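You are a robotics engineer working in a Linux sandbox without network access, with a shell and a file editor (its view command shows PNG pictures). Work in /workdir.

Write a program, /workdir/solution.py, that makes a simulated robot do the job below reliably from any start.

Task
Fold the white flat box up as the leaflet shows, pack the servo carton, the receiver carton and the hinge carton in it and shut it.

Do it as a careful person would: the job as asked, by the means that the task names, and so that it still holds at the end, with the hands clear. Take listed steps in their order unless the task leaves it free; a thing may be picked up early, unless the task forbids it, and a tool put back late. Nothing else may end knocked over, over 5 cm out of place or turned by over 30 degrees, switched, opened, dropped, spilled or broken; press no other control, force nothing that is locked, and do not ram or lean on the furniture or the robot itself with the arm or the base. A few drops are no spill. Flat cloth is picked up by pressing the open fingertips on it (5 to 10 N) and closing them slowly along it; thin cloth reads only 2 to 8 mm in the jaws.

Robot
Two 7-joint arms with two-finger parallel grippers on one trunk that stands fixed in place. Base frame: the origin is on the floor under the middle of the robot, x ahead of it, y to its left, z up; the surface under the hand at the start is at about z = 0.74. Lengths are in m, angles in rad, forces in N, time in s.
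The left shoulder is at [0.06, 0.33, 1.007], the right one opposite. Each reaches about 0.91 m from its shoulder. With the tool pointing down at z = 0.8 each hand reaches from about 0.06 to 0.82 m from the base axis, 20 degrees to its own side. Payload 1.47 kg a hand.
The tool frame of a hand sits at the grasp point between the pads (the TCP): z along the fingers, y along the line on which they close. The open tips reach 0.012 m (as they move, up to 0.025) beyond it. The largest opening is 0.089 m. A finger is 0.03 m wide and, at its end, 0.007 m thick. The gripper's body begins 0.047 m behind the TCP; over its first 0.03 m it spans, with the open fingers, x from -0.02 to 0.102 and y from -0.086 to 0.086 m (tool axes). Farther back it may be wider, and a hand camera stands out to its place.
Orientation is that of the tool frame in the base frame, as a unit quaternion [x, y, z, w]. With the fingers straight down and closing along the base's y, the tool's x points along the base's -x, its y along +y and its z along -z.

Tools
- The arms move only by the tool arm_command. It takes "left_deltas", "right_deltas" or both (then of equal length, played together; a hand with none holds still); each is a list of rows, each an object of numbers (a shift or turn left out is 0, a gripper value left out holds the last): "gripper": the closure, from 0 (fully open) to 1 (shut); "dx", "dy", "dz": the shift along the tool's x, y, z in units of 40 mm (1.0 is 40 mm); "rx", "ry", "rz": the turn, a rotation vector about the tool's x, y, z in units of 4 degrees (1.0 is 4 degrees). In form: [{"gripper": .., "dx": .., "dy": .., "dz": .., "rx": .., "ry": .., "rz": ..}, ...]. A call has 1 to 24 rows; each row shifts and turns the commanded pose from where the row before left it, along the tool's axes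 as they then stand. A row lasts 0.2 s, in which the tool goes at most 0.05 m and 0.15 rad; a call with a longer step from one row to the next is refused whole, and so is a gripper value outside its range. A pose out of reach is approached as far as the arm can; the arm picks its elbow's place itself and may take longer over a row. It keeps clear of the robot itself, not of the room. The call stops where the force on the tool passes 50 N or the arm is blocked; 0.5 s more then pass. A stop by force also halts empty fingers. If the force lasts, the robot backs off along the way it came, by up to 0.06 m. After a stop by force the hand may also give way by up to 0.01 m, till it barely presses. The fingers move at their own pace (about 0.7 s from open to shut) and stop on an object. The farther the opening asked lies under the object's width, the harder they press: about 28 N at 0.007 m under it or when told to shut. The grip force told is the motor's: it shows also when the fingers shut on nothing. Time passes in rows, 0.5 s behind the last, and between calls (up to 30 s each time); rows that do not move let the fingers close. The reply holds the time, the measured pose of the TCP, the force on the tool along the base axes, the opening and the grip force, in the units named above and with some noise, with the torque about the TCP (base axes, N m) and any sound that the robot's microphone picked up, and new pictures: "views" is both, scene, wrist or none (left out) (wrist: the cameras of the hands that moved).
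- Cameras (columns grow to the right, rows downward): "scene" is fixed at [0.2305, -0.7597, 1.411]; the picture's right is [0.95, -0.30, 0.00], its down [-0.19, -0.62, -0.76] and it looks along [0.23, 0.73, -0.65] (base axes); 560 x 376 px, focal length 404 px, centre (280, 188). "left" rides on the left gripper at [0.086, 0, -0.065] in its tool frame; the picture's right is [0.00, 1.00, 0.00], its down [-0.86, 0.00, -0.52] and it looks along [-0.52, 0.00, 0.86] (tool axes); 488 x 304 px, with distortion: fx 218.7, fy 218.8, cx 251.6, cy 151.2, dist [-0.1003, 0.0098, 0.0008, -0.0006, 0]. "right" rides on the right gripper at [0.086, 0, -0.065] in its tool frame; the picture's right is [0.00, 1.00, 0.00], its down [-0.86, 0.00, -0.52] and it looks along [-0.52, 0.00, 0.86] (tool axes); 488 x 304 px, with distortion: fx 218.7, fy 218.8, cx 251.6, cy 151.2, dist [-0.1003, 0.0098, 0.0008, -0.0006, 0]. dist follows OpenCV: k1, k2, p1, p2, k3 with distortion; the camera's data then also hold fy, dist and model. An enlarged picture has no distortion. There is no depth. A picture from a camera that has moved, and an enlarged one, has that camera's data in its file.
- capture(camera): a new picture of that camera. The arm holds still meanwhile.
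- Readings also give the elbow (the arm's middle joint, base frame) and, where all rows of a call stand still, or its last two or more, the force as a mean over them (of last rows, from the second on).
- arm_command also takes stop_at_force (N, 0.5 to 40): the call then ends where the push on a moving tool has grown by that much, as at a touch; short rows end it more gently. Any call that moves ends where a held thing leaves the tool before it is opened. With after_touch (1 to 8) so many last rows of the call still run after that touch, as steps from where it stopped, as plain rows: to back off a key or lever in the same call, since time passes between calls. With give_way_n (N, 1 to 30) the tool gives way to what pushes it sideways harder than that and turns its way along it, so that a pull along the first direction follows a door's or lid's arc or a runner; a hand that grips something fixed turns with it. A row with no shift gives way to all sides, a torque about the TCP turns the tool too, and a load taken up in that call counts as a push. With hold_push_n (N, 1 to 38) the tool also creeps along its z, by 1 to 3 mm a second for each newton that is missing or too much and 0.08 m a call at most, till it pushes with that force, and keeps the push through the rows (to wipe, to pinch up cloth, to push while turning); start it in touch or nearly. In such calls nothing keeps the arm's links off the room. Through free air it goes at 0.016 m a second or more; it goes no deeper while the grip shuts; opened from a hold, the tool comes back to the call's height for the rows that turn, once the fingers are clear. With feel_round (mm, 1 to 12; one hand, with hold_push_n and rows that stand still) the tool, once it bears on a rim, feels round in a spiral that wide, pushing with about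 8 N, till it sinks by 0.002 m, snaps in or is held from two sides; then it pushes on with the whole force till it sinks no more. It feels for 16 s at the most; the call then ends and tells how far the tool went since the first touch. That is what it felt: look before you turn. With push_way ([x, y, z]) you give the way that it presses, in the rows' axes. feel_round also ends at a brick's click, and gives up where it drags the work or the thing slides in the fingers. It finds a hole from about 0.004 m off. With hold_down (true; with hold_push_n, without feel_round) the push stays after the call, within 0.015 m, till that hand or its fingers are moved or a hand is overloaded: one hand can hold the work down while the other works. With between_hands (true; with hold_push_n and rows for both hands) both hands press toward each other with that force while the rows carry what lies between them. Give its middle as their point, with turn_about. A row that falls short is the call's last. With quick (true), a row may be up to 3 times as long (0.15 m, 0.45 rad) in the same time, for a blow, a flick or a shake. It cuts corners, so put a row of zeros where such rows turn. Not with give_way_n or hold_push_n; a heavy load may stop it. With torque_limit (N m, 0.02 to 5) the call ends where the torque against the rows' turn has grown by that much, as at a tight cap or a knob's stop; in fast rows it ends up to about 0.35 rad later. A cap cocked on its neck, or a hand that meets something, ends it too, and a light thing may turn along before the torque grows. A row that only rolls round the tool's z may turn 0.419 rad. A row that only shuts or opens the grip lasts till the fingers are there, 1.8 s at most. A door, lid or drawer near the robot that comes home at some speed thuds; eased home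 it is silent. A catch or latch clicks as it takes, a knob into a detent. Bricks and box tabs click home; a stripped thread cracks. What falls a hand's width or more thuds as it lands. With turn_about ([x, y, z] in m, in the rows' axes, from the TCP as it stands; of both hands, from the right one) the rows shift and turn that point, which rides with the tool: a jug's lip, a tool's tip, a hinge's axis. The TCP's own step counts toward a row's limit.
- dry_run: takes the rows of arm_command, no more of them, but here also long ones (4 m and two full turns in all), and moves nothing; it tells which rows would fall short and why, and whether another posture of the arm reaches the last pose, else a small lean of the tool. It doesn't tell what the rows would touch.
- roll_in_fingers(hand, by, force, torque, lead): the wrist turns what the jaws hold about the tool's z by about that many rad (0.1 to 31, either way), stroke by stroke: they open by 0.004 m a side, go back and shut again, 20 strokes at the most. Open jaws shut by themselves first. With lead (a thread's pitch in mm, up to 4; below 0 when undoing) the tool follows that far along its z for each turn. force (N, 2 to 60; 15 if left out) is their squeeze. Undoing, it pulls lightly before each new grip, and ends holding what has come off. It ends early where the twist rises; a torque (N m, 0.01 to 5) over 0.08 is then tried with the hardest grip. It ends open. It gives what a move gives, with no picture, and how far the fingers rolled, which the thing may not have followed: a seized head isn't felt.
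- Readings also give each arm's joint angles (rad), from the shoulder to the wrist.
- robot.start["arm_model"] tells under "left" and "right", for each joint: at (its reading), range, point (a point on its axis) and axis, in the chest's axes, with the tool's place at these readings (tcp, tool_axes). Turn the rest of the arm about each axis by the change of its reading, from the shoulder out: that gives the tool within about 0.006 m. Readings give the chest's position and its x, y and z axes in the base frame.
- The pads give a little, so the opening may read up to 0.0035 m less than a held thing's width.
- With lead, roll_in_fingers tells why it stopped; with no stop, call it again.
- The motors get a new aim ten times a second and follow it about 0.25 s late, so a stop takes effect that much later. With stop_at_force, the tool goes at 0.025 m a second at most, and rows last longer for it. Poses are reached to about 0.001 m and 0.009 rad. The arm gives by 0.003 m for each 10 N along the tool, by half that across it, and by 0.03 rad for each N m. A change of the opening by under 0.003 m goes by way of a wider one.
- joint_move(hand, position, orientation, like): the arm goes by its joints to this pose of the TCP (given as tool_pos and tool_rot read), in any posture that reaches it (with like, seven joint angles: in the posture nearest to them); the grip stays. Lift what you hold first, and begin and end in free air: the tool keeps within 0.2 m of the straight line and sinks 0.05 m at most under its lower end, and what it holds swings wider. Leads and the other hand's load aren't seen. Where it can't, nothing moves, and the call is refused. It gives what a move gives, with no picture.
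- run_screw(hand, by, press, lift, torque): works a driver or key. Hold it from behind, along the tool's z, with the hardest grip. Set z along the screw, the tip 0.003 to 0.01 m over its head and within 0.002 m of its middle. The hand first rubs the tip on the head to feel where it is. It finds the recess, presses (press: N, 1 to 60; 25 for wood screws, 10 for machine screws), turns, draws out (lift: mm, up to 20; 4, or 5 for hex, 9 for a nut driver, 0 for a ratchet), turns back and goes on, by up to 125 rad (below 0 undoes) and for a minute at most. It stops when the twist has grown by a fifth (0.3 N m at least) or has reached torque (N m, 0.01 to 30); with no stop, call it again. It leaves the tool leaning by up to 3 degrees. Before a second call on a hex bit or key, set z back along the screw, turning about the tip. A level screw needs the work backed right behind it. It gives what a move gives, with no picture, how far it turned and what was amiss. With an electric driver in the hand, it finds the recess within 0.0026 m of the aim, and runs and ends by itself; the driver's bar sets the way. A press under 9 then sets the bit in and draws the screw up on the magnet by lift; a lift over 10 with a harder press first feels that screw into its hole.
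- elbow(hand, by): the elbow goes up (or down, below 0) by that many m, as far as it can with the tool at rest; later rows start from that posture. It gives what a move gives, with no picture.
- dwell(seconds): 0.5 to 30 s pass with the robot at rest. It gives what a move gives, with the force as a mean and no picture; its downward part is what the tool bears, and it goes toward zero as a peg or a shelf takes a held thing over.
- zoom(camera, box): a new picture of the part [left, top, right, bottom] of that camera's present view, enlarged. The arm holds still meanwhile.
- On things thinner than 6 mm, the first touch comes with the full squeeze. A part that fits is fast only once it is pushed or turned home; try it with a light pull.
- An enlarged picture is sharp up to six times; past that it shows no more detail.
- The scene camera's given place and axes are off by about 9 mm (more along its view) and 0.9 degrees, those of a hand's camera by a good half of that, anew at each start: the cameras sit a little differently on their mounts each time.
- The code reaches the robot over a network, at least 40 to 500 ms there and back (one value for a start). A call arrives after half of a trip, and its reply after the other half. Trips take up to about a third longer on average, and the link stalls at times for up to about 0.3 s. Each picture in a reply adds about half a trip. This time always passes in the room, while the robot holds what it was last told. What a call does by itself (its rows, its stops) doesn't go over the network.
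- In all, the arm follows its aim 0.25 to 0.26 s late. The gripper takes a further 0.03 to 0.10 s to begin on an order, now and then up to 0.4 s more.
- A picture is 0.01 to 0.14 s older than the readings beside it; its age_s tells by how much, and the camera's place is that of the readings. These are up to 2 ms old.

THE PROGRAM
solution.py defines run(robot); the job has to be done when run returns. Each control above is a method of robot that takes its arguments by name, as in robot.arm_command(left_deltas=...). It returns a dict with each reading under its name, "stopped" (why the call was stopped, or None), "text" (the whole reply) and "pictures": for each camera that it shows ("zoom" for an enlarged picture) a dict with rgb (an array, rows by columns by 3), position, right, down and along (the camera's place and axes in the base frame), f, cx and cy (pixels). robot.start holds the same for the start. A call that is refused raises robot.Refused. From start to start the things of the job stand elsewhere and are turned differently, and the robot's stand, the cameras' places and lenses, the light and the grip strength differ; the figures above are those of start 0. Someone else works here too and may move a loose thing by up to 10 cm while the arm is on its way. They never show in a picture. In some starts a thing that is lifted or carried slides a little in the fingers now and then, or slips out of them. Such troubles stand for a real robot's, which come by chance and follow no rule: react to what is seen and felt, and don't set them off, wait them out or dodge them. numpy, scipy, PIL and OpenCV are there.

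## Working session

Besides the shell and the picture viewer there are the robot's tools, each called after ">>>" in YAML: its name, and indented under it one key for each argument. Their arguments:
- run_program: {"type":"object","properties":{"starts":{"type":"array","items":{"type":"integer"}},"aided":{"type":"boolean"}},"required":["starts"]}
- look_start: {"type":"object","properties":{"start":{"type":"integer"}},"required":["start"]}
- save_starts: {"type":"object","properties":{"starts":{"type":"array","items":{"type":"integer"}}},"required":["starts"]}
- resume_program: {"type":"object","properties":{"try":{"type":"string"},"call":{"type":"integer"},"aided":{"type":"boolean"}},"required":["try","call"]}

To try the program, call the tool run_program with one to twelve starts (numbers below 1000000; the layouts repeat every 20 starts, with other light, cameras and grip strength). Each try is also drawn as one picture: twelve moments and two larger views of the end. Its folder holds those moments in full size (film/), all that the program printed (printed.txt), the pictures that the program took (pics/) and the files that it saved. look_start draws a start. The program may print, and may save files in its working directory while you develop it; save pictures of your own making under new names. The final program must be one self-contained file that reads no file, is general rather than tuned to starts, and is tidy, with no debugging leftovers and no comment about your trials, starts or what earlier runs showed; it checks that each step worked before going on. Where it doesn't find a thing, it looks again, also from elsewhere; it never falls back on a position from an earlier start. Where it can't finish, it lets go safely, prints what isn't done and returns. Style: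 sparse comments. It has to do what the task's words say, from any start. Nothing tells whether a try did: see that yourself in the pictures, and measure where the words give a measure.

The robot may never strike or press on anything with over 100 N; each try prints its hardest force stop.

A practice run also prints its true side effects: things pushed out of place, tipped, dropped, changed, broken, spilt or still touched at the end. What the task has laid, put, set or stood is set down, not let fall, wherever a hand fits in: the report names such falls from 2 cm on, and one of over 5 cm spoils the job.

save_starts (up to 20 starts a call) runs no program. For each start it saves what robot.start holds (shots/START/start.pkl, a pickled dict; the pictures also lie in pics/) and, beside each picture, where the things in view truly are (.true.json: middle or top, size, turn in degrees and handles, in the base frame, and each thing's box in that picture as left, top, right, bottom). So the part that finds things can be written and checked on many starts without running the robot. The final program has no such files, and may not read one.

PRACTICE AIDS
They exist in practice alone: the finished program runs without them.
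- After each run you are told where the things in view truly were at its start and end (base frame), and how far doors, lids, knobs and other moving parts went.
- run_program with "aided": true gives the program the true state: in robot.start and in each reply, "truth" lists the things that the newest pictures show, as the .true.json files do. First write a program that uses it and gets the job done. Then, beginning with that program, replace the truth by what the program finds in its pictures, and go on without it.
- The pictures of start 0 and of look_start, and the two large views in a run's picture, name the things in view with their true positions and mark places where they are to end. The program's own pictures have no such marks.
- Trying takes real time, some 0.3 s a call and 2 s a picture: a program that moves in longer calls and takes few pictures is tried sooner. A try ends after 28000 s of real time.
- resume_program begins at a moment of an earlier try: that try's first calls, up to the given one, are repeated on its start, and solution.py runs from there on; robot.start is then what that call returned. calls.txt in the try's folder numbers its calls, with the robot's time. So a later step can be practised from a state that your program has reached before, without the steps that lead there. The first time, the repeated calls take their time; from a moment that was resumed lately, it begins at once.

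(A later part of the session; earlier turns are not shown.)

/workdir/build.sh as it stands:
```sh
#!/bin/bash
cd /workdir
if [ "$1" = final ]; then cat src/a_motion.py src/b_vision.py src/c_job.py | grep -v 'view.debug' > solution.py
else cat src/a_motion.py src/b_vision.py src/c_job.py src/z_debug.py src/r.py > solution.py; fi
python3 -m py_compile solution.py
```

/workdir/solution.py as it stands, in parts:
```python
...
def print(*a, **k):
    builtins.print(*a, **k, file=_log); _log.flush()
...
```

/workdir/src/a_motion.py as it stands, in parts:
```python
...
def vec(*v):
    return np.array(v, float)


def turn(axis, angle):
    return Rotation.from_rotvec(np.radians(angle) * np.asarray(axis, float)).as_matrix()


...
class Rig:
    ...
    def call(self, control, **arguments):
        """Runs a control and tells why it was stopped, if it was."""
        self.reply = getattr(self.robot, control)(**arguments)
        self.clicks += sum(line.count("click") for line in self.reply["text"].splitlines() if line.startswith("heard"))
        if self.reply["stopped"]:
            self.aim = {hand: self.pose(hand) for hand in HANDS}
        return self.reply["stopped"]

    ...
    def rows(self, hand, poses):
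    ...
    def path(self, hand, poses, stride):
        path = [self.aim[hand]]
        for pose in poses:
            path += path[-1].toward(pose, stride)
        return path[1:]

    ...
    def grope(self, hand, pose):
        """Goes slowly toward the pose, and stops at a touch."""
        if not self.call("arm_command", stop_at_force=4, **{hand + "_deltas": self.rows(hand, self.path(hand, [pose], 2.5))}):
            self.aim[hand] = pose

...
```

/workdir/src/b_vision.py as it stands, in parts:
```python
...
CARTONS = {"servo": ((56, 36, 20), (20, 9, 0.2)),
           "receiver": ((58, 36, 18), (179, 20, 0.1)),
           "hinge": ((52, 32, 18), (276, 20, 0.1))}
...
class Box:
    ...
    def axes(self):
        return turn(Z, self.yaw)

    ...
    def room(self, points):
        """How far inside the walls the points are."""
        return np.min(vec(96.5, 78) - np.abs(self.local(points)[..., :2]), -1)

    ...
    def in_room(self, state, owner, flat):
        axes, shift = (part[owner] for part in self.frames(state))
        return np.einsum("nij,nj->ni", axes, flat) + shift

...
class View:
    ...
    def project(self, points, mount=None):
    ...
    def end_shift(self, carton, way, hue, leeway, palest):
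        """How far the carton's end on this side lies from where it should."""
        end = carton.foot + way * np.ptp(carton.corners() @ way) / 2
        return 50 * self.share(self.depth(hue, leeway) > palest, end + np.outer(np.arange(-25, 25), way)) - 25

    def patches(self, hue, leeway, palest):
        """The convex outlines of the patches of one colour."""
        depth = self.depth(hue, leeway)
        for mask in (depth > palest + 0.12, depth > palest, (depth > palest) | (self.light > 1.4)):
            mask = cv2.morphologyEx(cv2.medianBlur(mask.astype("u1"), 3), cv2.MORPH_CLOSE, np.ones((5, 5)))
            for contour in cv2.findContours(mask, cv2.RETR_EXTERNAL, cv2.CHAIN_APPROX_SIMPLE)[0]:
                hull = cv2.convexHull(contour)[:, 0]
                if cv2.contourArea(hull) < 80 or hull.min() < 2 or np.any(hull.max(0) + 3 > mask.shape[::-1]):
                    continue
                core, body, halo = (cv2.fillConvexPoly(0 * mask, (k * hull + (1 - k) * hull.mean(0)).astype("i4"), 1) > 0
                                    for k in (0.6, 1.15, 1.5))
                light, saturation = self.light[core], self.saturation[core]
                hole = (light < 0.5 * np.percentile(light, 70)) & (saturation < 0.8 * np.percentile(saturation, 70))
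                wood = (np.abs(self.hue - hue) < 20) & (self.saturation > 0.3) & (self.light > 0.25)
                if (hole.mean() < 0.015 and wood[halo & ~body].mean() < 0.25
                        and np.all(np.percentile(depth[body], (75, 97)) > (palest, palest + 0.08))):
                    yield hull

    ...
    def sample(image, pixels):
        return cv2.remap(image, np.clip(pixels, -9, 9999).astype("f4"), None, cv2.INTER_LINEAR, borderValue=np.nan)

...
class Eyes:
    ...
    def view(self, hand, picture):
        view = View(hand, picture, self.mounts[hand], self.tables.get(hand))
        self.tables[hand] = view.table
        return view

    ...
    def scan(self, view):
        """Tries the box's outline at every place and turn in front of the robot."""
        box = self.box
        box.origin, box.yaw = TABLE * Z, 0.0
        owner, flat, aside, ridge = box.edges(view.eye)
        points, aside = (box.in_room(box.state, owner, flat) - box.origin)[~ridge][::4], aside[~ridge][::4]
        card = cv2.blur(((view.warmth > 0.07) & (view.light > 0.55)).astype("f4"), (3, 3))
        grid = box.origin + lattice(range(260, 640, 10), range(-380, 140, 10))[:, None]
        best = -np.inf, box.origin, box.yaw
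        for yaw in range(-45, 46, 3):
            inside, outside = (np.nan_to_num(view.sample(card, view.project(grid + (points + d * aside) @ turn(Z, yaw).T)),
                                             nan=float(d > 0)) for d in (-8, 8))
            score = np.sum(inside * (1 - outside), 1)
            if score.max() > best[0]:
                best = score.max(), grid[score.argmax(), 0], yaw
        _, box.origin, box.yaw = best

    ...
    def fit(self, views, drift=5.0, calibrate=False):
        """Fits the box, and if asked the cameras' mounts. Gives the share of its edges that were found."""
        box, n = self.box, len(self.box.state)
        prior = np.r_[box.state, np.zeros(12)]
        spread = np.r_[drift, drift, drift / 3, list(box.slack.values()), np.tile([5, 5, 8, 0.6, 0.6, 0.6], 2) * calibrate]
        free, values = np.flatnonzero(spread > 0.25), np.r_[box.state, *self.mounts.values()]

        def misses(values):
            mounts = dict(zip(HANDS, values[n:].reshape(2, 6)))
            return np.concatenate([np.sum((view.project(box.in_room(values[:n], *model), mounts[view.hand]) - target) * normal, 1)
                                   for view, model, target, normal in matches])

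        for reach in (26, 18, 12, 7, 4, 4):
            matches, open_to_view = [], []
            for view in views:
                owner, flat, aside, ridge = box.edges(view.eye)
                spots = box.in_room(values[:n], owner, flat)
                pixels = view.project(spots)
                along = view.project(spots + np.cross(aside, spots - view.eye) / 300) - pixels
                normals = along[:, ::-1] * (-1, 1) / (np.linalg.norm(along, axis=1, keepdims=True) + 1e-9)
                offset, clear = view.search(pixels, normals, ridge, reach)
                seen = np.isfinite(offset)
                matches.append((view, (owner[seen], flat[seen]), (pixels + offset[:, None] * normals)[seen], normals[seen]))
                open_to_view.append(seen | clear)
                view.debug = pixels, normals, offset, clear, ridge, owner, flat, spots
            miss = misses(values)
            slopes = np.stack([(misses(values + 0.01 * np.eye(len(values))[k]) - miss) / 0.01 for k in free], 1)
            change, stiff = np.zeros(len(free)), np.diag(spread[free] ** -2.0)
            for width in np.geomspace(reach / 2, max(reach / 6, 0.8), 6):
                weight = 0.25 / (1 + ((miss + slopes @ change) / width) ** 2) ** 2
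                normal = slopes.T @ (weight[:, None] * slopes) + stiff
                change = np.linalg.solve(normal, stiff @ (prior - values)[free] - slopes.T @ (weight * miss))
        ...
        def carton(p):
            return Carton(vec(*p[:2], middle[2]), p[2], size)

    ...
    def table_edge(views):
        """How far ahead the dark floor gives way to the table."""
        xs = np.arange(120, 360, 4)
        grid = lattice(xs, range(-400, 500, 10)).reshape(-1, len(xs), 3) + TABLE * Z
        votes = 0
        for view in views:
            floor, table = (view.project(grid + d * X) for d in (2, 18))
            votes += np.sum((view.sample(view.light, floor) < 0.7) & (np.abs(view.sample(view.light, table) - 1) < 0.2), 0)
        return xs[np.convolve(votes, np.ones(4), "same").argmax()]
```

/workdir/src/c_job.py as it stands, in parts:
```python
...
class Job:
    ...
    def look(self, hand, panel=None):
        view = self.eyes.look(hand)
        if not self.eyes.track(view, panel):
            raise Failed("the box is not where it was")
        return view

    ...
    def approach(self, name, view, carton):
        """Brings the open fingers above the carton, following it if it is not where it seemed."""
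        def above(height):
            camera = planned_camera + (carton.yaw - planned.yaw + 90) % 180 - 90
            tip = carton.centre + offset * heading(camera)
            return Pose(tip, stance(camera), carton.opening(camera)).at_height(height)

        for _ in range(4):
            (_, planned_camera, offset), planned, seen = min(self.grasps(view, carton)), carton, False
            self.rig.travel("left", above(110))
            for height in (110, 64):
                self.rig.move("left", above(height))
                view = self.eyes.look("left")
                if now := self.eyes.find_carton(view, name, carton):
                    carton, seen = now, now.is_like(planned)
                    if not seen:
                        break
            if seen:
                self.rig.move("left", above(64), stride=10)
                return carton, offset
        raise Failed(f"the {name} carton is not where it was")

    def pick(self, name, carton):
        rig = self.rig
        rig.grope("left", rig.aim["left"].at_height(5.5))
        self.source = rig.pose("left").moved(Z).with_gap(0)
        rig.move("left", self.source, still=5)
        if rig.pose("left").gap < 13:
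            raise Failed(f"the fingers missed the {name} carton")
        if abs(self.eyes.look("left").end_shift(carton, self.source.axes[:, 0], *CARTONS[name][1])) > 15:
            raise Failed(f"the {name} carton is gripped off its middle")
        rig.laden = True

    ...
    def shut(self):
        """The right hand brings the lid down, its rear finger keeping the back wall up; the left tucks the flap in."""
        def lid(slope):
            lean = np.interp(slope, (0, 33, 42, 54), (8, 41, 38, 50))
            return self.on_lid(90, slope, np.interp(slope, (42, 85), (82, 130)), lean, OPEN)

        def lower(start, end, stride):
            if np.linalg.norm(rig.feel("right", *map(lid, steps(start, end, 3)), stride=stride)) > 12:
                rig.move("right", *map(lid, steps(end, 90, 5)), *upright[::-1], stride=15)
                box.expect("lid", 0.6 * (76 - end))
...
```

```bash
cd /workdir && python3 - <<'E'
p='src/c_job.py'; s=open(p).read()
s=s.replace('''        if abs(self.eyes.look("left").end_shift(carton, self.source.axes[:, 0], *CARTONS[name][1])) > 15:
''','''        view = self.eyes.look("left")
        in_sight = self.box.room(view.eye) * self.box.room(carton.foot) > 0
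        if in_sight and abs(view.end_shift(carton, self.source.axes[:, 0], *CARTONS[name][1])) > 15:
''')
open(p,'w').write(s)
E
: > src/r.py; ./build.sh final; wc -l solution.py; awk 'length>120{print FILENAME": "FNR": "length}' src/a_motion.py src/b_vision.py src/c_job.py; python3 -m pyflakes solution.py 2>&1 | head; sed -n '/def roll_front/,/def nudge_side/p' src/c_job.py; grep -n "truth\|debug\|open(" solution.py
python3 - <<'E'
import re
s=open('/workdir/solution.py').read()
for n in set(re.findall(r'def (\w+)',s))|set(re.findall(r'^([A-Z_]+) =',s,re.M)):
    if len(re.findall(r'\b'+n+r'\b',s))<2: print('unused',n)
E
```

```text
1303 solution.py
src/a_motion.py: 185: 126
src/b_vision.py: 219: 121
src/b_vision.py: 290: 123
src/b_vision.py: 319: 123
src/b_vision.py: 324: 130
src/b_vision.py: 337: 124
src/b_vision.py: 391: 123
src/c_job.py: 530: 121
python3.13: No module named pyflakes
    def roll_front(self):
        """Lifts the front wall by its inner wall, sweeps it upright and squeezes the two together."""
        def grip(a, lean, gap=0.0):
            axes = stance(0, lean, 90)
            return self.at(vec(0, 81.7 + 59.7 * cos(a), 1.5 + 59.7 * sin(a)) - 25 * axes[:, 2], axes, gap)

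        rig, box, hand = self.rig, self.box, "left"
        if box.bend["front"] < 18:
            self.hover(hand, (0, 165, 0), stance(0, 20, 90), 40)
            self.pinch(hand, grip(box.bend["front"], 20))
            box.expect("front", 28)
            box.expect("inner", 60)
            rig.feel(hand, *[grip(a, 20 - a / 2) for a in steps(0, 60, 6)], stride=8)
            rig.feel(hand, *[grip(a, -5) for a in steps(60, 30, 10)], grip(30, -5, OPEN), stride=10)
        else:
            rig.travel(hand, grip(30, -5, OPEN))
            rig.move(hand, grip(30, -5, OPEN))
        self.look(hand, "front")
        if box.bend["front"] < 18:
            raise Failed("the front wall did not come up")
        wall = Crease(self, (20, 81.7), 90, 0)
        rig.feel(hand, wall.pad(75, 14, 35, OPEN),
                 *[wall.arc(a, 49, lean=32 + a / 5, gap=OPEN) for a in steps(12, 87, 8)], stride=10)
        rig.feel(hand, wall.arc(87, 49, lean=50, gap=44))
        rig.feel(hand, wall.arc(87, 49, lean=0, gap=44))
        for a in (30, 45, 60):
            rig.feel(hand, wall.pad(3.5, 61 - 42 * sin(a), 0, 5.5 + 42 * cos(a)))
        rig.feel(hand, wall.pad(2.5, 18, 0, 22))
        rig.feel(hand, wall.pad(2, 18, 0, 14))
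        for panel, bend in (("front", 90), ("top", 60), ("inner", 120)):
            box.expect(panel, bend)

    def press_top(self):
        rig, axes = self.rig, stance(-90, 15, 0)
        way = [self.at(tip, axes, 0) for tip in ((90, -24, 110), (78, 76, 88), (68, 76, 68))]
        rig.rise("right")
        rig.move("right", *way)
        rig.press("right", self.at((68, 76, 58), axes, 0), 27)
        if rig.pose("right").tip[2] > TABLE + 55.8:
            rig.bear("right", 35)
        rig.wait(3)
        rig.move("right", rig.pose("right").with_gap(0), *way[::-1])

    def nudge_side(self, sx):
unused run
```

```bash
cd /workdir && python3 - <<'E'
def sub(p,*pairs):
    s=open(p).read()
    for a,b in pairs:
        assert s.count(a)==1,a
        s=s.replace(a,b)
    open(p,'w').write(s)
sub('src/a_motion.py',('''        if not self.call("arm_command", stop_at_force=4, **{hand + "_deltas": self.rows(hand, self.path(hand, [pose], 2.5))}):
''','''        rows = self.rows(hand, self.path(hand, [pose], 2.5))
        if not self.call("arm_command", stop_at_force=4, **{hand + "_deltas": rows}):
'''))
sub('src/b_vision.py',
('''                core, body, halo = (cv2.fillConvexPoly(0 * mask, (k * hull + (1 - k) * hull.mean(0)).astype("i4"), 1) > 0
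                                    for k in (0.6, 1.15, 1.5))
''','''                outlines = ((k * hull + (1 - k) * hull.mean(0)).astype("i4") for k in (0.6, 1.15, 1.5))
                core, body, halo = (cv2.fillConvexPoly(0 * mask, outline, 1) > 0 for outline in outlines)
'''),
('''            inside, outside = (np.nan_to_num(view.sample(card, view.project(grid + (points + d * aside) @ turn(Z, yaw).T)),
                                             nan=float(d > 0)) for d in (-8, 8))
            score = np.sum(inside * (1 - outside), 1)
''','''            inside, outside = (view.sample(card, view.project(grid + (points + d * aside) @ turn(Z, yaw).T))
                               for d in (-8, 8))
            score = np.nansum(inside * (1 - outside), 1)
'''),
('''        spread = np.r_[drift, drift, drift / 3, list(box.slack.values()), np.tile([5, 5, 8, 0.6, 0.6, 0.6], 2) * calibrate]
''','''        play = calibrate * vec(5, 5, 8, 0.6, 0.6, 0.6)
        spread = np.r_[drift, drift, drift / 3, list(box.slack.values()), play, play]
'''),
('''            return np.concatenate([np.sum((view.project(box.in_room(values[:n], *model), mounts[view.hand]) - target) * normal, 1)
                                   for view, model, target, normal in matches])
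''','''            return np.vstack([(view.project(box.in_room(values[:n], *model), mounts[view.hand]) - target) * normal
                              for view, model, target, normal in matches]).sum(1)
'''),
('''                seen = np.isfinite(offset)
                matches.append((view, (owner[seen], flat[seen]), (pixels + offset[:, None] * normals)[seen], normals[seen]))
''','''                seen, target = np.isfinite(offset), pixels + offset[:, None] * normals
                matches.append((view, (owner[seen], flat[seen]), target[seen], normals[seen]))
'''),
('''            floor, table = (view.project(grid + d * X) for d in (2, 18))
            votes += np.sum((view.sample(view.light, floor) < 0.7) & (np.abs(view.sample(view.light, table) - 1) < 0.2), 0)
''','''            floor, table = (view.sample(view.light, view.project(grid + d * X)) for d in (2, 18))
            votes += np.sum((floor < 0.7) & (np.abs(table - 1) < 0.2), 0)
'''))
sub('src/c_job.py',('''"""The right hand brings the lid down, its rear finger keeping the back wall up; the left tucks the flap in."""''','''"""The right hand lowers the lid, its rear finger keeping the back wall up; the left tucks the flap in."""'''))
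E
./build.sh final; awk 'length>120' solution.py; cp solution.py my/final_v1.py; ./build.sh
```

```text
            needed = self.box.place(lattice(np.linspace(-1, 1, 5) * (47 - width / 2), (-width / 2, 0, width / 2)) + spot)
```

>>> run_program:
  starts: [141,242,344,445,548,650]

```text
start 141: the program ran to its end; ended at 900 s after 415 calls; force stops 0; side effects: none; picture: runs/058_start141/film.png
truly, at the start (base frame, m): white flat box middle [0.453, -0.118, 0.741], turned -169.0 degrees; servo carton middle [0.355, 0.217, 0.75], turned 33.0 degrees; white flat box inside top [0.454, -0.12, 0.743], turned -169.0 degrees; receiver carton middle [0.438, 0.151, 0.749], turned -20.0 degrees; hinge carton middle [0.605, 0.135, 0.749], turned 79.0 degrees; white flat box back wall middle [0.474, -0.225, 0.741], turned to -0.0 degrees (shut 90.0, open 0.0); white flat box right back ear middle [0.353, -0.248, 0.741], turned to 0.0 degrees (shut 90.0, open 0.0); white flat box right side middle [0.332, -0.142, 0.741], turned to 0.0 degrees (shut 90.0, open 0.0); wing rib middle [0.488, 0.254, 0.761], turned -90.0 degrees; wing rib middle [0.483, 0.282, 0.761], turned -90.0 degrees; wing rib middle [0.491, 0.31, 0.761], turned -90.0 degrees; aileron servo middle [0.327, 0.305, 0.756], turned -82.0 degrees; white flat box lid middle [0.494, -0.326, 0.741], turned to 0.0 degrees (shut 90.0, open 0.0); wing rib middle [0.485, 0.338, 0.761], turned -90.0 degrees; white flat box right lid wing middle [0.384, -0.351, 0.741], turned to 0.0 degrees (shut 90.0, open 0.0); white flat box left back ear middle [0.595, -0.2, 0.741], turned to 0.0 degrees (shut 90.0, open 0.0)
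truly, at the end (base frame, m): white flat box middle [0.402, -0.018, 0.741], turned -180.0 degrees; servo carton middle [0.404, 0.006, 0.753], turned 0.0 degrees; white flat box inside top [0.402, -0.02, 0.743], turned -180.0 degrees; receiver carton middle [0.356, -0.044, 0.752], turned 0.0 degrees; hinge carton middle [0.45, -0.042, 0.752], turned 0.0 degrees; wing rib middle [0.488, 0.254, 0.761], turned -90.0 degrees; wing rib middle [0.483, 0.282, 0.761], turned -90.0 degrees; aileron servo middle [0.327, 0.305, 0.756], turned -82.0 degrees; wing rib middle [0.491, 0.31, 0.761], turned -90.0 degrees; white flat box wall top middle [0.401, 0.06, 0.795], turned to 86.9 degrees (shut 90.0, open 0.0); wing rib middle [0.485, 0.338, 0.761], turned -90.0 degrees; white flat box back wall middle [0.402, -0.101, 0.768], turned to 87.6 degrees (shut 90.0, open 0.0); wing rib middle [0.49, 0.366, 0.761], turned -90.0 degrees; white flat box front wall middle [0.401, 0.064, 0.768], turned to 89.5 degrees (shut 90.0, open 0.0); white flat box inner wall middle [0.401, 0.057, 0.769], turned to 92.3 degrees (shut 90.0, open 0.0); white flat box lid flap middle [0.401, 0.052, 0.773], turned to 87.4 degrees (shut 90.0, open 0.0)
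truly, parts that move: white flat box back wall turns from 90 (shut) to 0 (open) degrees: -0 at the start, -1.1 to 90.5 on the way, 87.6 at the end; white flat box right back ear turns from 90 (shut) to 0 (open) degrees: 0 at the start, -59.3 to 151.2 on the way, 89.5 at the end; white flat box right side turns from 90 (shut) to 0 (open) degrees: 0 at the start, 0 to 155.1 on the way, 89.3 at the end; white flat box lid turns from 90 (shut) to 0 (open) degrees: 0 at the start, -0.4 to 92.3 on the way, 92.3 at the end; white flat box right lid wing turns from 90 (shut) to 0 (open) degrees: 0 at the start, 0 to 163.7 on the way, 95.7 at the end; white flat box left back ear turns from 90 (shut) to 0 (open) degrees: 0 at the start, -72.9 to 150.9 on the way, 89.5 at the end; white flat box front wall turns from 90 (shut) to 0 (open) degrees: -0 at the start, -0.1 to 90.6 on the way, 89.5 at the end; white flat box left side turns from 90 (shut) to 0 (open) degrees: 0 at the start, 0 to 159.3 on the way, 89.3 at the end
{} calls 415 The box is folded, packed and shut.

start 242: the program ran to its end; ended at 766 s after 425 calls; force stops 0; side effects: none; picture: runs/058_start242/film.png
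truly, at the start (base frame, m): white flat box middle [0.478, -0.15, 0.741], turned 160.0 degrees; servo carton middle [0.341, 0.116, 0.75], turned 2.0 degrees; white flat box inside top [0.478, -0.152, 0.743], turned 160.0 degrees; receiver carton middle [0.424, 0.104, 0.749], turned -70.0 degrees; hinge carton middle [0.639, 0.084, 0.749], turned 55.0 degrees; wing rib middle [0.533, 0.182, 0.761], turned -90.0 degrees; wing rib middle [0.541, 0.21, 0.761], turned -90.0 degrees; wing rib middle [0.538, 0.154, 0.761], turned -90.0 degrees; wing rib middle [0.535, 0.238, 0.761], turned -90.0 degrees; wing rib middle [0.54, 0.266, 0.761], turned -90.0 degrees; wing rib middle [0.532, 0.294, 0.761], turned -90.0 degrees; rib holder middle [0.532, 0.28, 0.747], turned -90.0 degrees; wing rib middle [0.536, 0.322, 0.761], turned -90.0 degrees; white flat box back wall middle [0.441, -0.252, 0.741], turned to -0.0 degrees (shut 90.0, open 0.0); wing rib middle [0.542, 0.35, 0.761], turned -90.0 degrees; wing rib middle [0.534, 0.378, 0.761], turned -90.0 degrees
truly, at the end (base frame, m): white flat box middle [0.439, -0.071, 0.741], turned 180.0 degrees; servo carton middle [0.44, -0.047, 0.753], turned -1.0 degrees; white flat box inside top [0.439, -0.073, 0.743], turned 180.0 degrees; receiver carton middle [0.39, -0.098, 0.752], turned -1.0 degrees; hinge carton middle [0.488, -0.096, 0.752], turned 0.0 degrees; aileron servo middle [0.377, 0.205, 0.756], turned -82.0 degrees; wing rib middle [0.533, 0.182, 0.761], turned -90.0 degrees; wing rib middle [0.538, 0.154, 0.761], turned -90.0 degrees; wing rib middle [0.541, 0.21, 0.761], turned -90.0 degrees; wing rib middle [0.535, 0.238, 0.761], turned -90.0 degrees; white flat box wall top middle [0.439, 0.007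, 0.795], turned to 87.0 degrees (shut 90.0, open 0.0); wing rib middle [0.54, 0.266, 0.761], turned -90.0 degrees; wing rib middle [0.532, 0.294, 0.761], turned -90.0 degrees; root brace middle [0.397, 0.315, 0.752], turned -90.0 degrees; white flat box front wall middle [0.439, 0.011, 0.768], turned to 89.5 degrees (shut 90.0, open 0.0); white flat box back wall middle [0.438, -0.154, 0.768], turned to 87.7 degrees (shut 90.0, open 0.0)
truly, parts that move: white flat box back wall turns from 90 (shut) to 0 (open) degrees: -0 at the start, -1.2 to 90.5 on the way, 87.7 at the end; white flat box right back ear turns from 90 (shut) to 0 (open) degrees: 0 at the start, -39.1 to 152 on the way, 89.5 at the end; white flat box left back ear turns from 90 (shut) to 0 (open) degrees: 0 at the start, -69.6 to 151 on the way, 89.5 at the end; white flat box lid turns from 90 (shut) to 0 (open) degrees: 0 at the start, -0.5 to 92.8 on the way, 92.8 at the end; white flat box right side turns from 90 (shut) to 0 (open) degrees: 0 at the start, 0 to 149.6 on the way, 89.3 at the end; white flat box left side turns from 90 (shut) to 0 (open) degrees: 0 at the start, 0 to 158.3 on the way, 89.3 at the end; white flat box right lid wing turns from 90 (shut) to 0 (open) degrees: 0 at the start, 0 to 165.1 on the way, 95.5 at the end; white flat box left lid wing turns from 90 (shut) to 0 (open) degrees: 0 at the start, 0 to 166.2 on the way, 95.9 at the end
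{} calls 425 The box is folded, packed and shut.

start 344: the program ran to its end; ended at 878 s after 407 calls; force stops 0; side effects: none; picture: runs/058_start344/film.png
truly, at the start (base frame, m): white flat box middle [0.414, -0.258, 0.741], turned -174.0 degrees; servo carton middle [0.335, 0.062, 0.75], turned 119.0 degrees; white flat box inside top [0.414, -0.26, 0.743], turned -174.0 degrees; receiver carton middle [0.434, 0.014, 0.749], turned 90.0 degrees; hinge carton middle [0.27, -0.056, 0.749], turned 179.0 degrees; wing rib middle [0.488, 0.104, 0.761], turned -90.0 degrees; wing rib middle [0.483, 0.132, 0.761], turned -90.0 degrees; wing rib middle [0.491, 0.16, 0.761], turned -90.0 degrees; white flat box inner wall middle [0.396, -0.091, 0.741], turned to -0.0 degrees (shut 90.0, open 0.0); wing rib middle [0.485, 0.188, 0.761], turned -90.0 degrees; white flat box wall top middle [0.399, -0.121, 0.741], turned to -0.0 degrees (shut 90.0, open 0.0); white flat box left front ear middle [0.525, -0.138, 0.741], turned to -0.0 degrees (shut 90.0, open 0.0); aileron servo middle [0.327, 0.155, 0.756], turned -82.0 degrees; wing rib middle [0.49, 0.216, 0.761], turned -90.0 degrees; white flat box front wall middle [0.402, -0.15, 0.741], turned to -0.0 degrees (shut 90.0, open 0.0); wing rib middle [0.482, 0.244, 0.761], turned -90.0 degrees
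truly, at the end (base frame, m): white flat box middle [0.403, -0.204, 0.741], turned 180.0 degrees; servo carton middle [0.405, -0.18, 0.753], turned 180.0 degrees; white flat box inside top [0.403, -0.206, 0.743], turned 180.0 degrees; receiver carton middle [0.356, -0.229, 0.752], turned -1.0 degrees; hinge carton middle [0.451, -0.23, 0.752], turned 180.0 degrees; wing rib middle [0.488, 0.104, 0.761], turned -90.0 degrees; wing rib middle [0.483, 0.132, 0.761], turned -90.0 degrees; white flat box wall top middle [0.404, -0.126, 0.795], turned to 87.5 degrees (shut 90.0, open 0.0); aileron servo middle [0.327, 0.155, 0.756], turned -82.0 degrees; wing rib middle [0.491, 0.16, 0.761], turned -90.0 degrees; white flat box back wall middle [0.403, -0.287, 0.768], turned to 87.7 degrees (shut 90.0, open 0.0); white flat box front wall middle [0.404, -0.122, 0.768], turned to 89.5 degrees (shut 90.0, open 0.0); wing rib middle [0.485, 0.188, 0.761], turned -90.0 degrees; white flat box inner wall middle [0.404, -0.13, 0.769], turned to 91.7 degrees (shut 90.0, open 0.0); white flat box lid flap middle [0.404, -0.134, 0.772], turned to 87.1 degrees (shut 90.0, open 0.0); white flat box right back ear middle [0.336, -0.283, 0.768], turned to 89.5 degrees (shut 90.0, open 0.0)
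truly, parts that move: white flat box inner wall turns from 90 (shut) to 0 (open) degrees: -0 at the start, -0 to 127.1 on the way, 91.7 at the end; white flat box wall top turns from 90 (shut) to 0 (open) degrees: -0 at the start, -0 to 91.4 on the way, 87.5 at the end; white flat box left front ear turns from 90 (shut) to 0 (open) degrees: -0 at the start, -72.3 to 150.1 on the way, 89.6 at the end; white flat box front wall turns from 90 (shut) to 0 (open) degrees: -0 at the start, -0.1 to 90.6 on the way, 89.5 at the end; white flat box back wall turns from 90 (shut) to 0 (open) degrees: -0 at the start, -1.4 to 90.5 on the way, 87.7 at the end; white flat box lid turns from 90 (shut) to 0 (open) degrees: 0 at the start, -0.4 to 92.6 on the way, 92.6 at the end; white flat box right side turns from 90 (shut) to 0 (open) degrees: 0 at the start, 0 to 155.1 on the way, 89.3 at the end; white flat box right front ear turns from 90 (shut) to 0 (open) degrees: -0 at the start, -59.3 to 153.8 on the way, 89.6 at the end
{} calls 407 The box is folded, packed and shut.

start 445: the program ran to its end; ended at 773 s after 419 calls; force stops 0; side effects: none; picture: runs/058_start445/film.png
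truly, at the start (base frame, m): white flat box middle [0.423, -0.155, 0.741], turned 165.0 degrees; servo carton middle [0.372, 0.136, 0.75], turned 161.0 degrees; white flat box inside top [0.423, -0.157, 0.743], turned 165.0 degrees; receiver carton middle [0.544, 0.089, 0.749], turned -15.0 degrees; hinge carton middle [0.631, 0.072, 0.749], turned 46.0 degrees; white flat box left side middle [0.542, -0.187, 0.741], turned to 0.0 degrees (shut 90.0, open 0.0); white flat box left back ear middle [0.513, -0.291, 0.741], turned to 0.0 degrees (shut 90.0, open 0.0); white flat box back wall middle [0.395, -0.259, 0.741], turned to -0.0 degrees (shut 90.0, open 0.0); white flat box left front ear middle [0.57, -0.084, 0.741], turned to -0.0 degrees (shut 90.0, open 0.0); white flat box left lid wing middle [0.475, -0.392, 0.741], turned to 0.0 degrees (shut 90.0, open 0.0); white flat box front wall middle [0.452, -0.05, 0.741], turned to -0.0 degrees (shut 90.0, open 0.0); white flat box lid middle [0.367, -0.359, 0.741], turned to -0.0 degrees (shut 90.0, open 0.0); white flat box wall top middle [0.459, -0.022, 0.741], turned to -0.0 degrees (shut 90.0, open 0.0); aileron servo middle [0.377, 0.205, 0.756], turned -82.0 degrees; leaflet middle [0.82, -0.123, 0.873], turned -90.0 degrees; white flat box inner wall middle [0.467, 0.007, 0.741], turned to -0.0 degrees (shut 90.0, open 0.0)
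truly, at the end (base frame, m): white flat box middle [0.438, -0.071, 0.741], turned -179.0 degrees; servo carton middle [0.439, -0.047, 0.753], turned -179.0 degrees; white flat box inside top [0.438, -0.073, 0.743], turned -179.0 degrees; receiver carton middle [0.392, -0.096, 0.752], turned 1.0 degrees; hinge carton middle [0.487, -0.095, 0.752], turned 1.0 degrees; aileron servo middle [0.377, 0.205, 0.756], turned -82.0 degrees; wing rib middle [0.533, 0.182, 0.761], turned -90.0 degrees; wing rib middle [0.538, 0.154, 0.761], turned -90.0 degrees; wing rib middle [0.541, 0.21, 0.761], turned -90.0 degrees; wing rib middle [0.535, 0.238, 0.761], turned -90.0 degrees; white flat box wall top middle [0.437, 0.007, 0.795], turned to 86.5 degrees (shut 90.0, open 0.0); wing rib middle [0.54, 0.266, 0.761], turned -90.0 degrees; root brace middle [0.397, 0.315, 0.752], turned -90.0 degrees; white flat box back wall middle [0.439, -0.154, 0.768], turned to 87.7 degrees (shut 90.0, open 0.0); white flat box front wall middle [0.437, 0.011, 0.768], turned to 89.5 degrees (shut 90.0, open 0.0); rib holder middle [0.532, 0.28, 0.747], turned -90.0 degrees
truly, parts that move: white flat box left side turns from 90 (shut) to 0 (open) degrees: 0 at the start, 0 to 157.9 on the way, 89.3 at the end; white flat box left back ear turns from 90 (shut) to 0 (open) degrees: 0 at the start, -68.2 to 152.1 on the way, 89.5 at the end; white flat box back wall turns from 90 (shut) to 0 (open) degrees: -0 at the start, -1 to 90.5 on the way, 87.7 at the end; white flat box left front ear turns from 90 (shut) to 0 (open) degrees: -0 at the start, -68.2 to 153.3 on the way, 89.6 at the end; white flat box left lid wing turns from 90 (shut) to 0 (open) degrees: 0 at the start, 0 to 163.8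 on the way, 94.7 at the end; white flat box front wall turns from 90 (shut) to 0 (open) degrees: -0 at the start, -0.1 to 90.5 on the way, 89.5 at the end; white flat box lid turns from 90 (shut) to 0 (open) degrees: -0 at the start, -0.5 to 92.6 on the way, 92.6 at the end; white flat box wall top turns from 90 (shut) to 0 (open) degrees: -0 at the start, -0 to 89.9 on the way, 86.5 at the end
{} calls 419 The box is folded, packed and shut.

start 548: the program ran to its end; ended at 1185 s after 581 calls; force stops 0; side effects: none; picture: runs/058_start548/film.png
truly, at the start (base frame, m): white flat box middle [0.4, -0.097, 0.741], turned 169.0 degrees; servo carton middle [0.497, 0.142, 0.75], turned 27.0 degrees; white flat box inside top [0.4, -0.099, 0.743], turned 169.0 degrees; receiver carton middle [0.613, 0.105, 0.749], turned 91.0 degrees; hinge carton middle [0.256, 0.183, 0.749], turned -137.0 degrees; wing rib middle [0.491, 0.26, 0.761], turned -90.0 degrees; wing rib middle [0.485, 0.288, 0.761], turned -90.0 degrees; wing rib middle [0.483, 0.232, 0.761], turned -90.0 degrees; wing rib middle [0.49, 0.316, 0.761], turned -90.0 degrees; wing rib middle [0.488, 0.204, 0.761], turned -90.0 degrees; wing rib middle [0.482, 0.344, 0.761], turned -90.0 degrees; wing rib middle [0.486, 0.372, 0.761], turned -90.0 degrees; rib holder middle [0.482, 0.33, 0.747], turned -90.0 degrees; wing rib middle [0.492, 0.4, 0.761], turned -90.0 degrees; aileron servo middle [0.327, 0.255, 0.756], turned -82.0 degrees; white flat box left side middle [0.521, -0.121, 0.741], turned to 0.0 degrees (shut 90.0, open 0.0)
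truly, at the end (base frame, m): white flat box middle [0.411, -0.05, 0.741], turned -180.0 degrees; servo carton middle [0.413, -0.026, 0.753], turned 0.0 degrees; white flat box inside top [0.411, -0.051, 0.743], turned -180.0 degrees; receiver carton middle [0.361, -0.059, 0.752], turned -13.0 degrees; hinge carton middle [0.461, -0.061, 0.752], turned -165.0 degrees; white flat box lid flap middle [0.412, -0.175, 0.907], turned to 86.3 degrees (shut 90.0, open 0.0); white flat box wall top middle [0.411, 0.029, 0.795], turned to 75.2 degrees (shut 90.0, open 0.0); white flat box lid middle [0.412, -0.19, 0.828], turned to 74.0 degrees (shut 90.0, open 0.0); white flat box inner wall middle [0.411, 0.025, 0.77], turned to 103.8 degrees (shut 90.0, open 0.0); white flat box front wall middle [0.411, 0.032, 0.768], turned to 89.7 degrees (shut 90.0, open 0.0); white flat box left lid wing middle [0.501, -0.169, 0.833], turned to 97.3 degrees (shut 90.0, open 0.0); white flat box right lid wing middle [0.322, -0.17, 0.833], turned to 96.1 degrees (shut 90.0, open 0.0); wing rib middle [0.488, 0.204, 0.761], turned -90.0 degrees; white flat box left side middle [0.508, -0.049, 0.768], turned to 88.6 degrees (shut 90.0, open 0.0); white flat box right side middle [0.315, -0.05, 0.768], turned to 90.5 degrees (shut 90.0, open 0.0); wing rib middle [0.483, 0.232, 0.761], turned -90.0 degrees
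truly, parts that move: white flat box left side turns from 90 (shut) to 0 (open) degrees: 0 at the start, 0 to 159.1 on the way, 88.6 at the end; white flat box front wall turns from 90 (shut) to 0 (open) degrees: -0 at the start, -0.1 to 90.9 on the way, 89.7 at the end; white flat box left front ear turns from 90 (shut) to 0 (open) degrees: -0 at the start, -72.1 to 150.2 on the way, 89.8 at the end; white flat box back wall turns from 90 (shut) to 0 (open) degrees: -0 at the start, -1.6 to 45.6 on the way, 11 at the end; white flat box wall top turns from 90 (shut) to 0 (open) degrees: -0 at the start, -0 to 90.3 on the way, 75.2 at the end; white flat box left back ear turns from 90 (shut) to 0 (open) degrees: 0 at the start, -72 to 162 on the way, 96.8 at the end; white flat box right front ear turns from 90 (shut) to 0 (open) degrees: -0 at the start, -59.5 to 153.6 on the way, 89.6 at the end; white flat box inner wall turns from 90 (shut) to 0 (open) degrees: -0 at the start, -0 to 139.7 on the way, 103.8 at the end
TROUBLE 182 the right hand found nothing firm to press on
TROUBLE 344 the back wall's crease did not take
TROUBLE 380 the back wall's crease did not take
TROUBLE 494 the lid jams
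TROUBLE 519 the lid jams
TROUBLE 547 the lid jams
TROUBLE 574 the lid jams
{} calls 581 Giving up: the lid jams. Not done: shutting the lid.

start 650: the program ran to its end; ended at 779 s after 427 calls; force stops 0; side effects: none; picture: runs/058_start650/film.png
truly, at the start (base frame, m): white flat box middle [0.423, -0.061, 0.741], turned -152.0 degrees; servo carton middle [0.395, 0.261, 0.75], turned -6.0 degrees; white flat box inside top [0.424, -0.062, 0.743], turned -152.0 degrees; receiver carton middle [0.489, 0.232, 0.749], turned 132.0 degrees; hinge carton middle [0.579, 0.172, 0.749], turned -57.0 degrees; wing rib middle [0.538, 0.304, 0.761], turned -90.0 degrees; wing rib middle [0.533, 0.332, 0.761], turned -90.0 degrees; wing rib middle [0.541, 0.36, 0.761], turned -90.0 degrees; aileron servo middle [0.377, 0.355, 0.756], turned -82.0 degrees; wing rib middle [0.535, 0.388, 0.761], turned -90.0 degrees; white flat box back wall middle [0.473, -0.157, 0.741], turned to -0.0 degrees (shut 90.0, open 0.0); wing rib middle [0.54, 0.416, 0.761], turned -90.0 degrees; white flat box right back ear middle [0.363, -0.213, 0.741], turned to 0.0 degrees (shut 90.0, open 0.0); wing rib middle [0.532, 0.444, 0.761], turned -90.0 degrees; white flat box right side middle [0.314, -0.118, 0.741], turned to 0.0 degrees (shut 90.0, open 0.0); rib holder middle [0.532, 0.43, 0.747], turned -90.0 degrees
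truly, at the end (base frame, m): white flat box middle [0.436, 0.027, 0.741], turned -180.0 degrees; servo carton middle [0.437, 0.052, 0.753], turned 0.0 degrees; white flat box inside top [0.436, 0.026, 0.743], turned -180.0 degrees; receiver carton middle [0.39, 0.001, 0.752], turned -180.0 degrees; hinge carton middle [0.484, 0.002, 0.752], turned 0.0 degrees; wing rib middle [0.538, 0.304, 0.761], turned -90.0 degrees; aileron servo middle [0.377, 0.355, 0.756], turned -82.0 degrees; wing rib middle [0.533, 0.332, 0.761], turned -90.0 degrees; wing rib middle [0.541, 0.36, 0.761], turned -90.0 degrees; white flat box wall top middle [0.436, 0.106, 0.795], turned to 88.1 degrees (shut 90.0, open 0.0); wing rib middle [0.535, 0.388, 0.761], turned -90.0 degrees; white flat box back wall middle [0.437, -0.055, 0.768], turned to 87.6 degrees (shut 90.0, open 0.0); white flat box front wall middle [0.436, 0.109, 0.768], turned to 89.5 degrees (shut 90.0, open 0.0); white flat box inner wall middle [0.436, 0.102, 0.769], turned to 91.2 degrees (shut 90.0, open 0.0); white flat box lid flap middle [0.436, 0.098, 0.772], turned to 87.3 degrees (shut 90.0, open 0.0); wing rib middle [0.54, 0.416, 0.761], turned -90.0 degrees
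truly, parts that move: white flat box back wall turns from 90 (shut) to 0 (open) degrees: -0 at the start, -1 to 90.5 on the way, 87.6 at the end; white flat box right back ear turns from 90 (shut) to 0 (open) degrees: 0 at the start, -67.9 to 150.9 on the way, 89.5 at the end; white flat box right side turns from 90 (shut) to 0 (open) degrees: 0 at the start, 0 to 157.8 on the way, 89.3 at the end; white flat box left back ear turns from 90 (shut) to 0 (open) degrees: 0 at the start, -70.8 to 153 on the way, 89.5 at the end; white flat box lid turns from 90 (shut) to 0 (open) degrees: 0 at the start, -0.5 to 92.5 on the way, 92.5 at the end; white flat box left side turns from 90 (shut) to 0 (open) degrees: 0 at the start, 0 to 158.7 on the way, 89.3 at the end; white flat box front wall turns from 90 (shut) to 0 (open) degrees: -0 at the start, -0.1 to 90.6 on the way, 89.5 at the end; white flat box inner wall turns from 90 (shut) to 0 (open) degrees: -0 at the start, -0 to 130.1 on the way, 91.2 at the end
{} calls 427 The box is folded, packed and shut.
```

```bash
cd /workdir; awk '/^\[1[5-9][0-9]\]|^\[2[0-3][0-9]\]|NOTE/' runs/058_start548/log.txt | cut -c1-130 | head -90; echo; grep -n "FIT" runs/058_start548/log.txt | sed -n 1,40p | cut -c1-200
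```

```text
[150] look:1 look 26 
[152] hover:2 jump l 
[153] look:1 look 27 
[157] roll_front:12  l (-0.7,108.8,77.3) g3 F(-0.8,2.8,-1.2) 
[158] roll_front:13  l (0.4,131.8,56.2) g89 F(0.2,-0.1,-0.1) 
[159] look:1 look 28 
[160] roll_front:21  l (19.9,57.4,85.0) g89 F(0.7,2.3,-1.9) 
[161] roll_front:23  l (19.5,72.0,67.7) g44 F(0.2,1.9,0.9) 
[162] roll_front:24  l (20.1,63.5,50.8) g44 F(-0.2,0.9,1.3) 
[163] roll_front:26  l (19.6,63.9,43.0) g51 F(-1.9,2.5,5.1) 
[164] roll_front:26  l (19.9,65.9,42.8) g51 F(-6.2,4.0,19.0) 
[165] roll_front:26  l (20.3,70.7,34.9) g52 F(-5.2,4.1,15.7) 
[166] roll_front:27  l (20.1,72.5,26.1) g53 F(-3.0,4.2,12.5) 
[167] roll_front:28  l (20.2,76.4,24.8) g53 F(-1.2,3.6,8.1) 
[168] latch_front:3  l (20.3,77.2,24.4) g53 F(-1.7,2.2,8.1) 
[169] latch_front:4  l (20.2,78.1,25.9) g52 F(-2.9,3.6,10.0) 
[170] latch_front:5  l (-3.4,85.7,31.5) g54 F(16.7,-0.6,-2.0) 
[171] latch_front:6  l (-3.2,85.7,30.5) g54 F(14.7,0.9,-0.0) 
[172] latch_front:7  l (-2.7,82.6,26.7) g52 F(12.7,0.8,22.9) 
[175] press_top:5  r (66.1,75.0,53.5) g0 F(0.1,0.0,0.3) 
[176] press_top:5  r (64.7,73.7,48.8) g0 F(-0.2,0.0,0.1) 
[177] press_top:5  r (63.2,72.4,44.8) g0 F(0.4,0.0,0.2) 
[178] press_top:5  r (62.2,72.0,40.8) g0 F(0.1,-0.2,0.1) 
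[179] press_top:5  r (60.8,70.8,36.8) g0 F(1.4,0.8,0.6) 
[180] press_top:5  r (60.7,70.6,32.7) g0 F(1.0,-0.1,0.3) 
[181] press_top:5  r (60.7,70.2,29.9) g0 F(2.6,0.7,1.6) 
[182] press_top:5  r (60.3,68.7,25.7) g0 F(3.1,0.5,1.5) 
[191] overview:1 jump r 
[192] overview:2 look 29 
[194] park:2 jump l 
[196] hover:2 jump r 
[197] look:1 look 30 
[199] hold:6  r (0.4,-23.9,9.7) g71 F(-0.7,1.3,11.6) 
[200] hold:6  r (0.1,-24.1,9.3) g74 F(-2.6,2.6,25.1) 
[201] roll_front:15 jump l 
[203] look:1 look 31 
[204] roll_front:21  l (21.7,61.0,82.9) g89 F(-0.2,8.2,-2.2) 
[205] roll_front:23  l (22.3,73.4,68.9) g45 F(1.3,6.5,3.5) 
[206] roll_front:24  l (19.5,66.2,49.5) g45 F(-1.5,4.6,-0.5) 
[207] roll_front:26  l (21.0,67.0,43.1) g44 F(-1.8,7.8,6.6) 
[208] roll_front:26  l (22.1,69.8,35.3) g37 F(-1.1,8.0,8.0) 
[209] roll_front:26  l (22.4,74.6,29.4) g28 F(-0.1,8.9,9.0) 
[210] roll_front:27  l (23.0,76.5,23.8) g25 F(-0.7,10.5,11.0) 
[211] roll_front:28  l (22.9,78.6,23.3) g20 F(-0.4,6.6,9.6) 
[212] latch_front:3  l (22.9,80.3,23.2) g18 F(-0.3,6.2,10.5) 
[213] latch_front:4  l (21.8,77.9,21.1) g22 F(0.3,2.6,5.5) 
   NOTE 214 ['stopped in row 5 (left hand): the held thing left the tool; the commanded pose is now the measured one']
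   NOTE 216 ['stopped in row 4 (left hand): the held thing left the tool; the commanded pose is now the measured one']
[218] latch_front:5  l (-6.5,79.8,30.9) g22 F(5.5,3.9,2.5) 
[219] latch_front:6  l (-6.8,82.2,30.6) g18 F(3.1,10.8,11.8) 
[220] latch_front:7  l (-7.3,83.4,21.6) g14 F(2.3,14.8,25.6) 
[223] press_top:5  r (66.2,75.9,59.5) g0 F(-3.8,-0.8,15.6) 
[224] press_top:5  r (66.3,76.0,59.2) g0 F(-3.4,-0.8,22.8) 
[225] press_top:5  r (66.3,75.4,58.0) g0 F(0.5,-1.1,23.3) 
   NOTE 226 ['heard: click, click']
[226] press_top:5  r (66.2,75.0,56.7) g0 F(-0.5,-1.1,25.9) 
[227] press_top:7  r (66.1,74.6,56.1) g0 F(1.2,0.2,30.4) 
[228] press_top:7  r (66.0,74.5,55.8) g0 F(-0.8,-0.7,35.1) 
[231] latch_front:13  l (-11.0,77.2,17.5) g10 F(-0.3,0.4,0.1) 
[232] latch_front:14  l (-9.8,77.3,22.0) g40 F(-0.0,0.0,-0.3) 
[235] hover:2 jump l 
[236] look:1 look 32 
[236] _att2:5 STAGE DONE 
[238] park:2 jump r 
[239] overview:1 jump l 

5:   FIT survey/find_box q0.97 [ 399.5 -102.4  -11.6] 
21:   FIT survey q0.95 [399.5 -97.  -11.3] 
31:   FIT fold_sides/square_up q0.91 [400.4 -95.9 -10.9] 
33:   FIT fold_sides/square_up q0.98 [399.5 -97.  -11.3] 
35:   FIT fold_sides/square_up q0.91 [ 398.2 -115.3   -0.3] 
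39:   FIT fold_sides/hold q0.92 [ 398.5 -114.    -0.2] 
45:   FIT fold_sides/fold_side/get_under q0.74 [ 399.4 -113.9   -0.4] 
50:   FIT fold_sides/fold_side/get_under q0.95 [ 407.  -113.     0.5] rs~20
55:   FIT fold_sides/fold_side/inspect q0.91 [ 407.  -113.9    0.5] rs~90 rfe~-30 rbe~-30
58:   FIT fold_sides/fold_side/get_under q0.63 [ 406.6 -112.9    0.5] rs~90
63:   FIT fold_sides/fold_side/get_under q0.95 [ 401.4 -111.4    0.2] 
69:   FIT fold_sides/fold_side/inspect q0.95 [ 401.9 -113.6    0.1] ls~92 rs~89 lfe~-37 lbe~-38 rfe~-31 rbe~-32
74:   FIT fold_sides/fold_ear/inspect q0.90 [ 402.  -114.     0.2] ls~88 rs~90 lfe~-38 lbe~88 rfe~-29 rbe~-30
79:   FIT fold_sides/fold_ear/inspect q0.91 [ 402.1 -113.7    0.1] ls~88 rs~86 lfe~-38 lbe~87 rfe~-29 rbe~88
84:   FIT fold_front/hold q0.97 [ 402.2 -113.6    0.1] ls~88 rs~85 lfe~-39 lbe~87 rfe~-30 rbe~88
92:   FIT fold_front/fold_ear/inspect q0.88 [ 402.3 -114.9    0.3] ls~86 rs~86 lfe~86 rfe~-30
97:   FIT fold_front/fold_ear/inspect q0.90 [ 403.2 -115.6    0.4] ls~87 rs~86 lfe~86 rfe~88
100:   FIT fold_front/get_under q0.91 [ 402.7 -114.9    0.2] ls~86 rs~85 lfe~87 rfe~90
105:   FIT fold_front/get_under q0.82 [ 401.6 -118.7    0.3] iw~18 rs~86 rfe~92
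110:   FIT fold_front/inspect q0.99 [ 404.1 -120.     0.4] iw~71 ls~87 rs~84 lfe~86 rfe~89
113:   FIT fold_front/roll_front q0.79 [ 403.8 -118.9    0.3] iw~72 ls~87 rs~85 lfe~86 rfe~89
117:   FIT fold_front/roll_front q0.99 [ 403.5 -119.4    0.6] fw~27 iw~63 rs~86 lfe~86 rfe~88
156:   FIT find_box q0.77 [ 353.7 -133.2   10.1] ls~95 rs~87 lfe~85 rfe~90 rbe~87
160:   FIT fold_front/hold q0.76 [ 351.2 -133.    10.9] ls~93 rs~89 rbe~87
165:   FIT fold_front/roll_front q0.70 [ 352.  -145.    10.9] fw~26 lfe~90 rfe~90
192:   FIT fold_front/inspect q0.95 [ 357.3 -145.7   10.7] fw~88 ls~91 rs~91
202:   FIT shift q0.88 [ 356.5 -145.1   10.7] rbe~87
207:   FIT shift/inspect q0.92 [400.5 -51.1   0. ] rbe~88
212:   FIT fold_lid_edges/hold q1.00 [399.  -50.5   0.3] 
218:   FIT fold_lid_edges/get_under q0.80 [399.6 -51.5   0.1] 
223:   FIT fold_lid_edges/get_under q0.96 [401.6 -47.9  -0.3] lf~21
228:   FIT fold_lid_edges/inspect q0.81 [401.6 -46.1  -0.3] lf~53
231:   FIT fold_lid_edges/get_under q0.78 [402.1 -46.6  -0.3] lf~53
237:   FIT fold_lid_edges/get_under q0.92 [405.1 -46.8   0.4] rlw~18
242:   FIT fold_lid_edges/inspect q0.98 [405.8 -47.5   0.6] lf~54 rlw~96
245:   FIT fold_lid_edges/get_under q0.80 [404.5 -47.2   0.6] lf~54 rlw~97
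250:   FIT fold_lid_edges/get_under q0.91 [401.8 -47.3   0. ] llw~20
255:   FIT fold_lid_edges/inspect q0.95 [401.4 -47.1   0. ] lf~53 llw~97 rlw~98
259:   FIT raise_back/hold q0.72 [400.6 -48.5   0.4] llw~97 rlw~97
265:   FIT raise_back q0.69 [400.1 -46.    0.3] lf~52 llw~96 rlw~97
```

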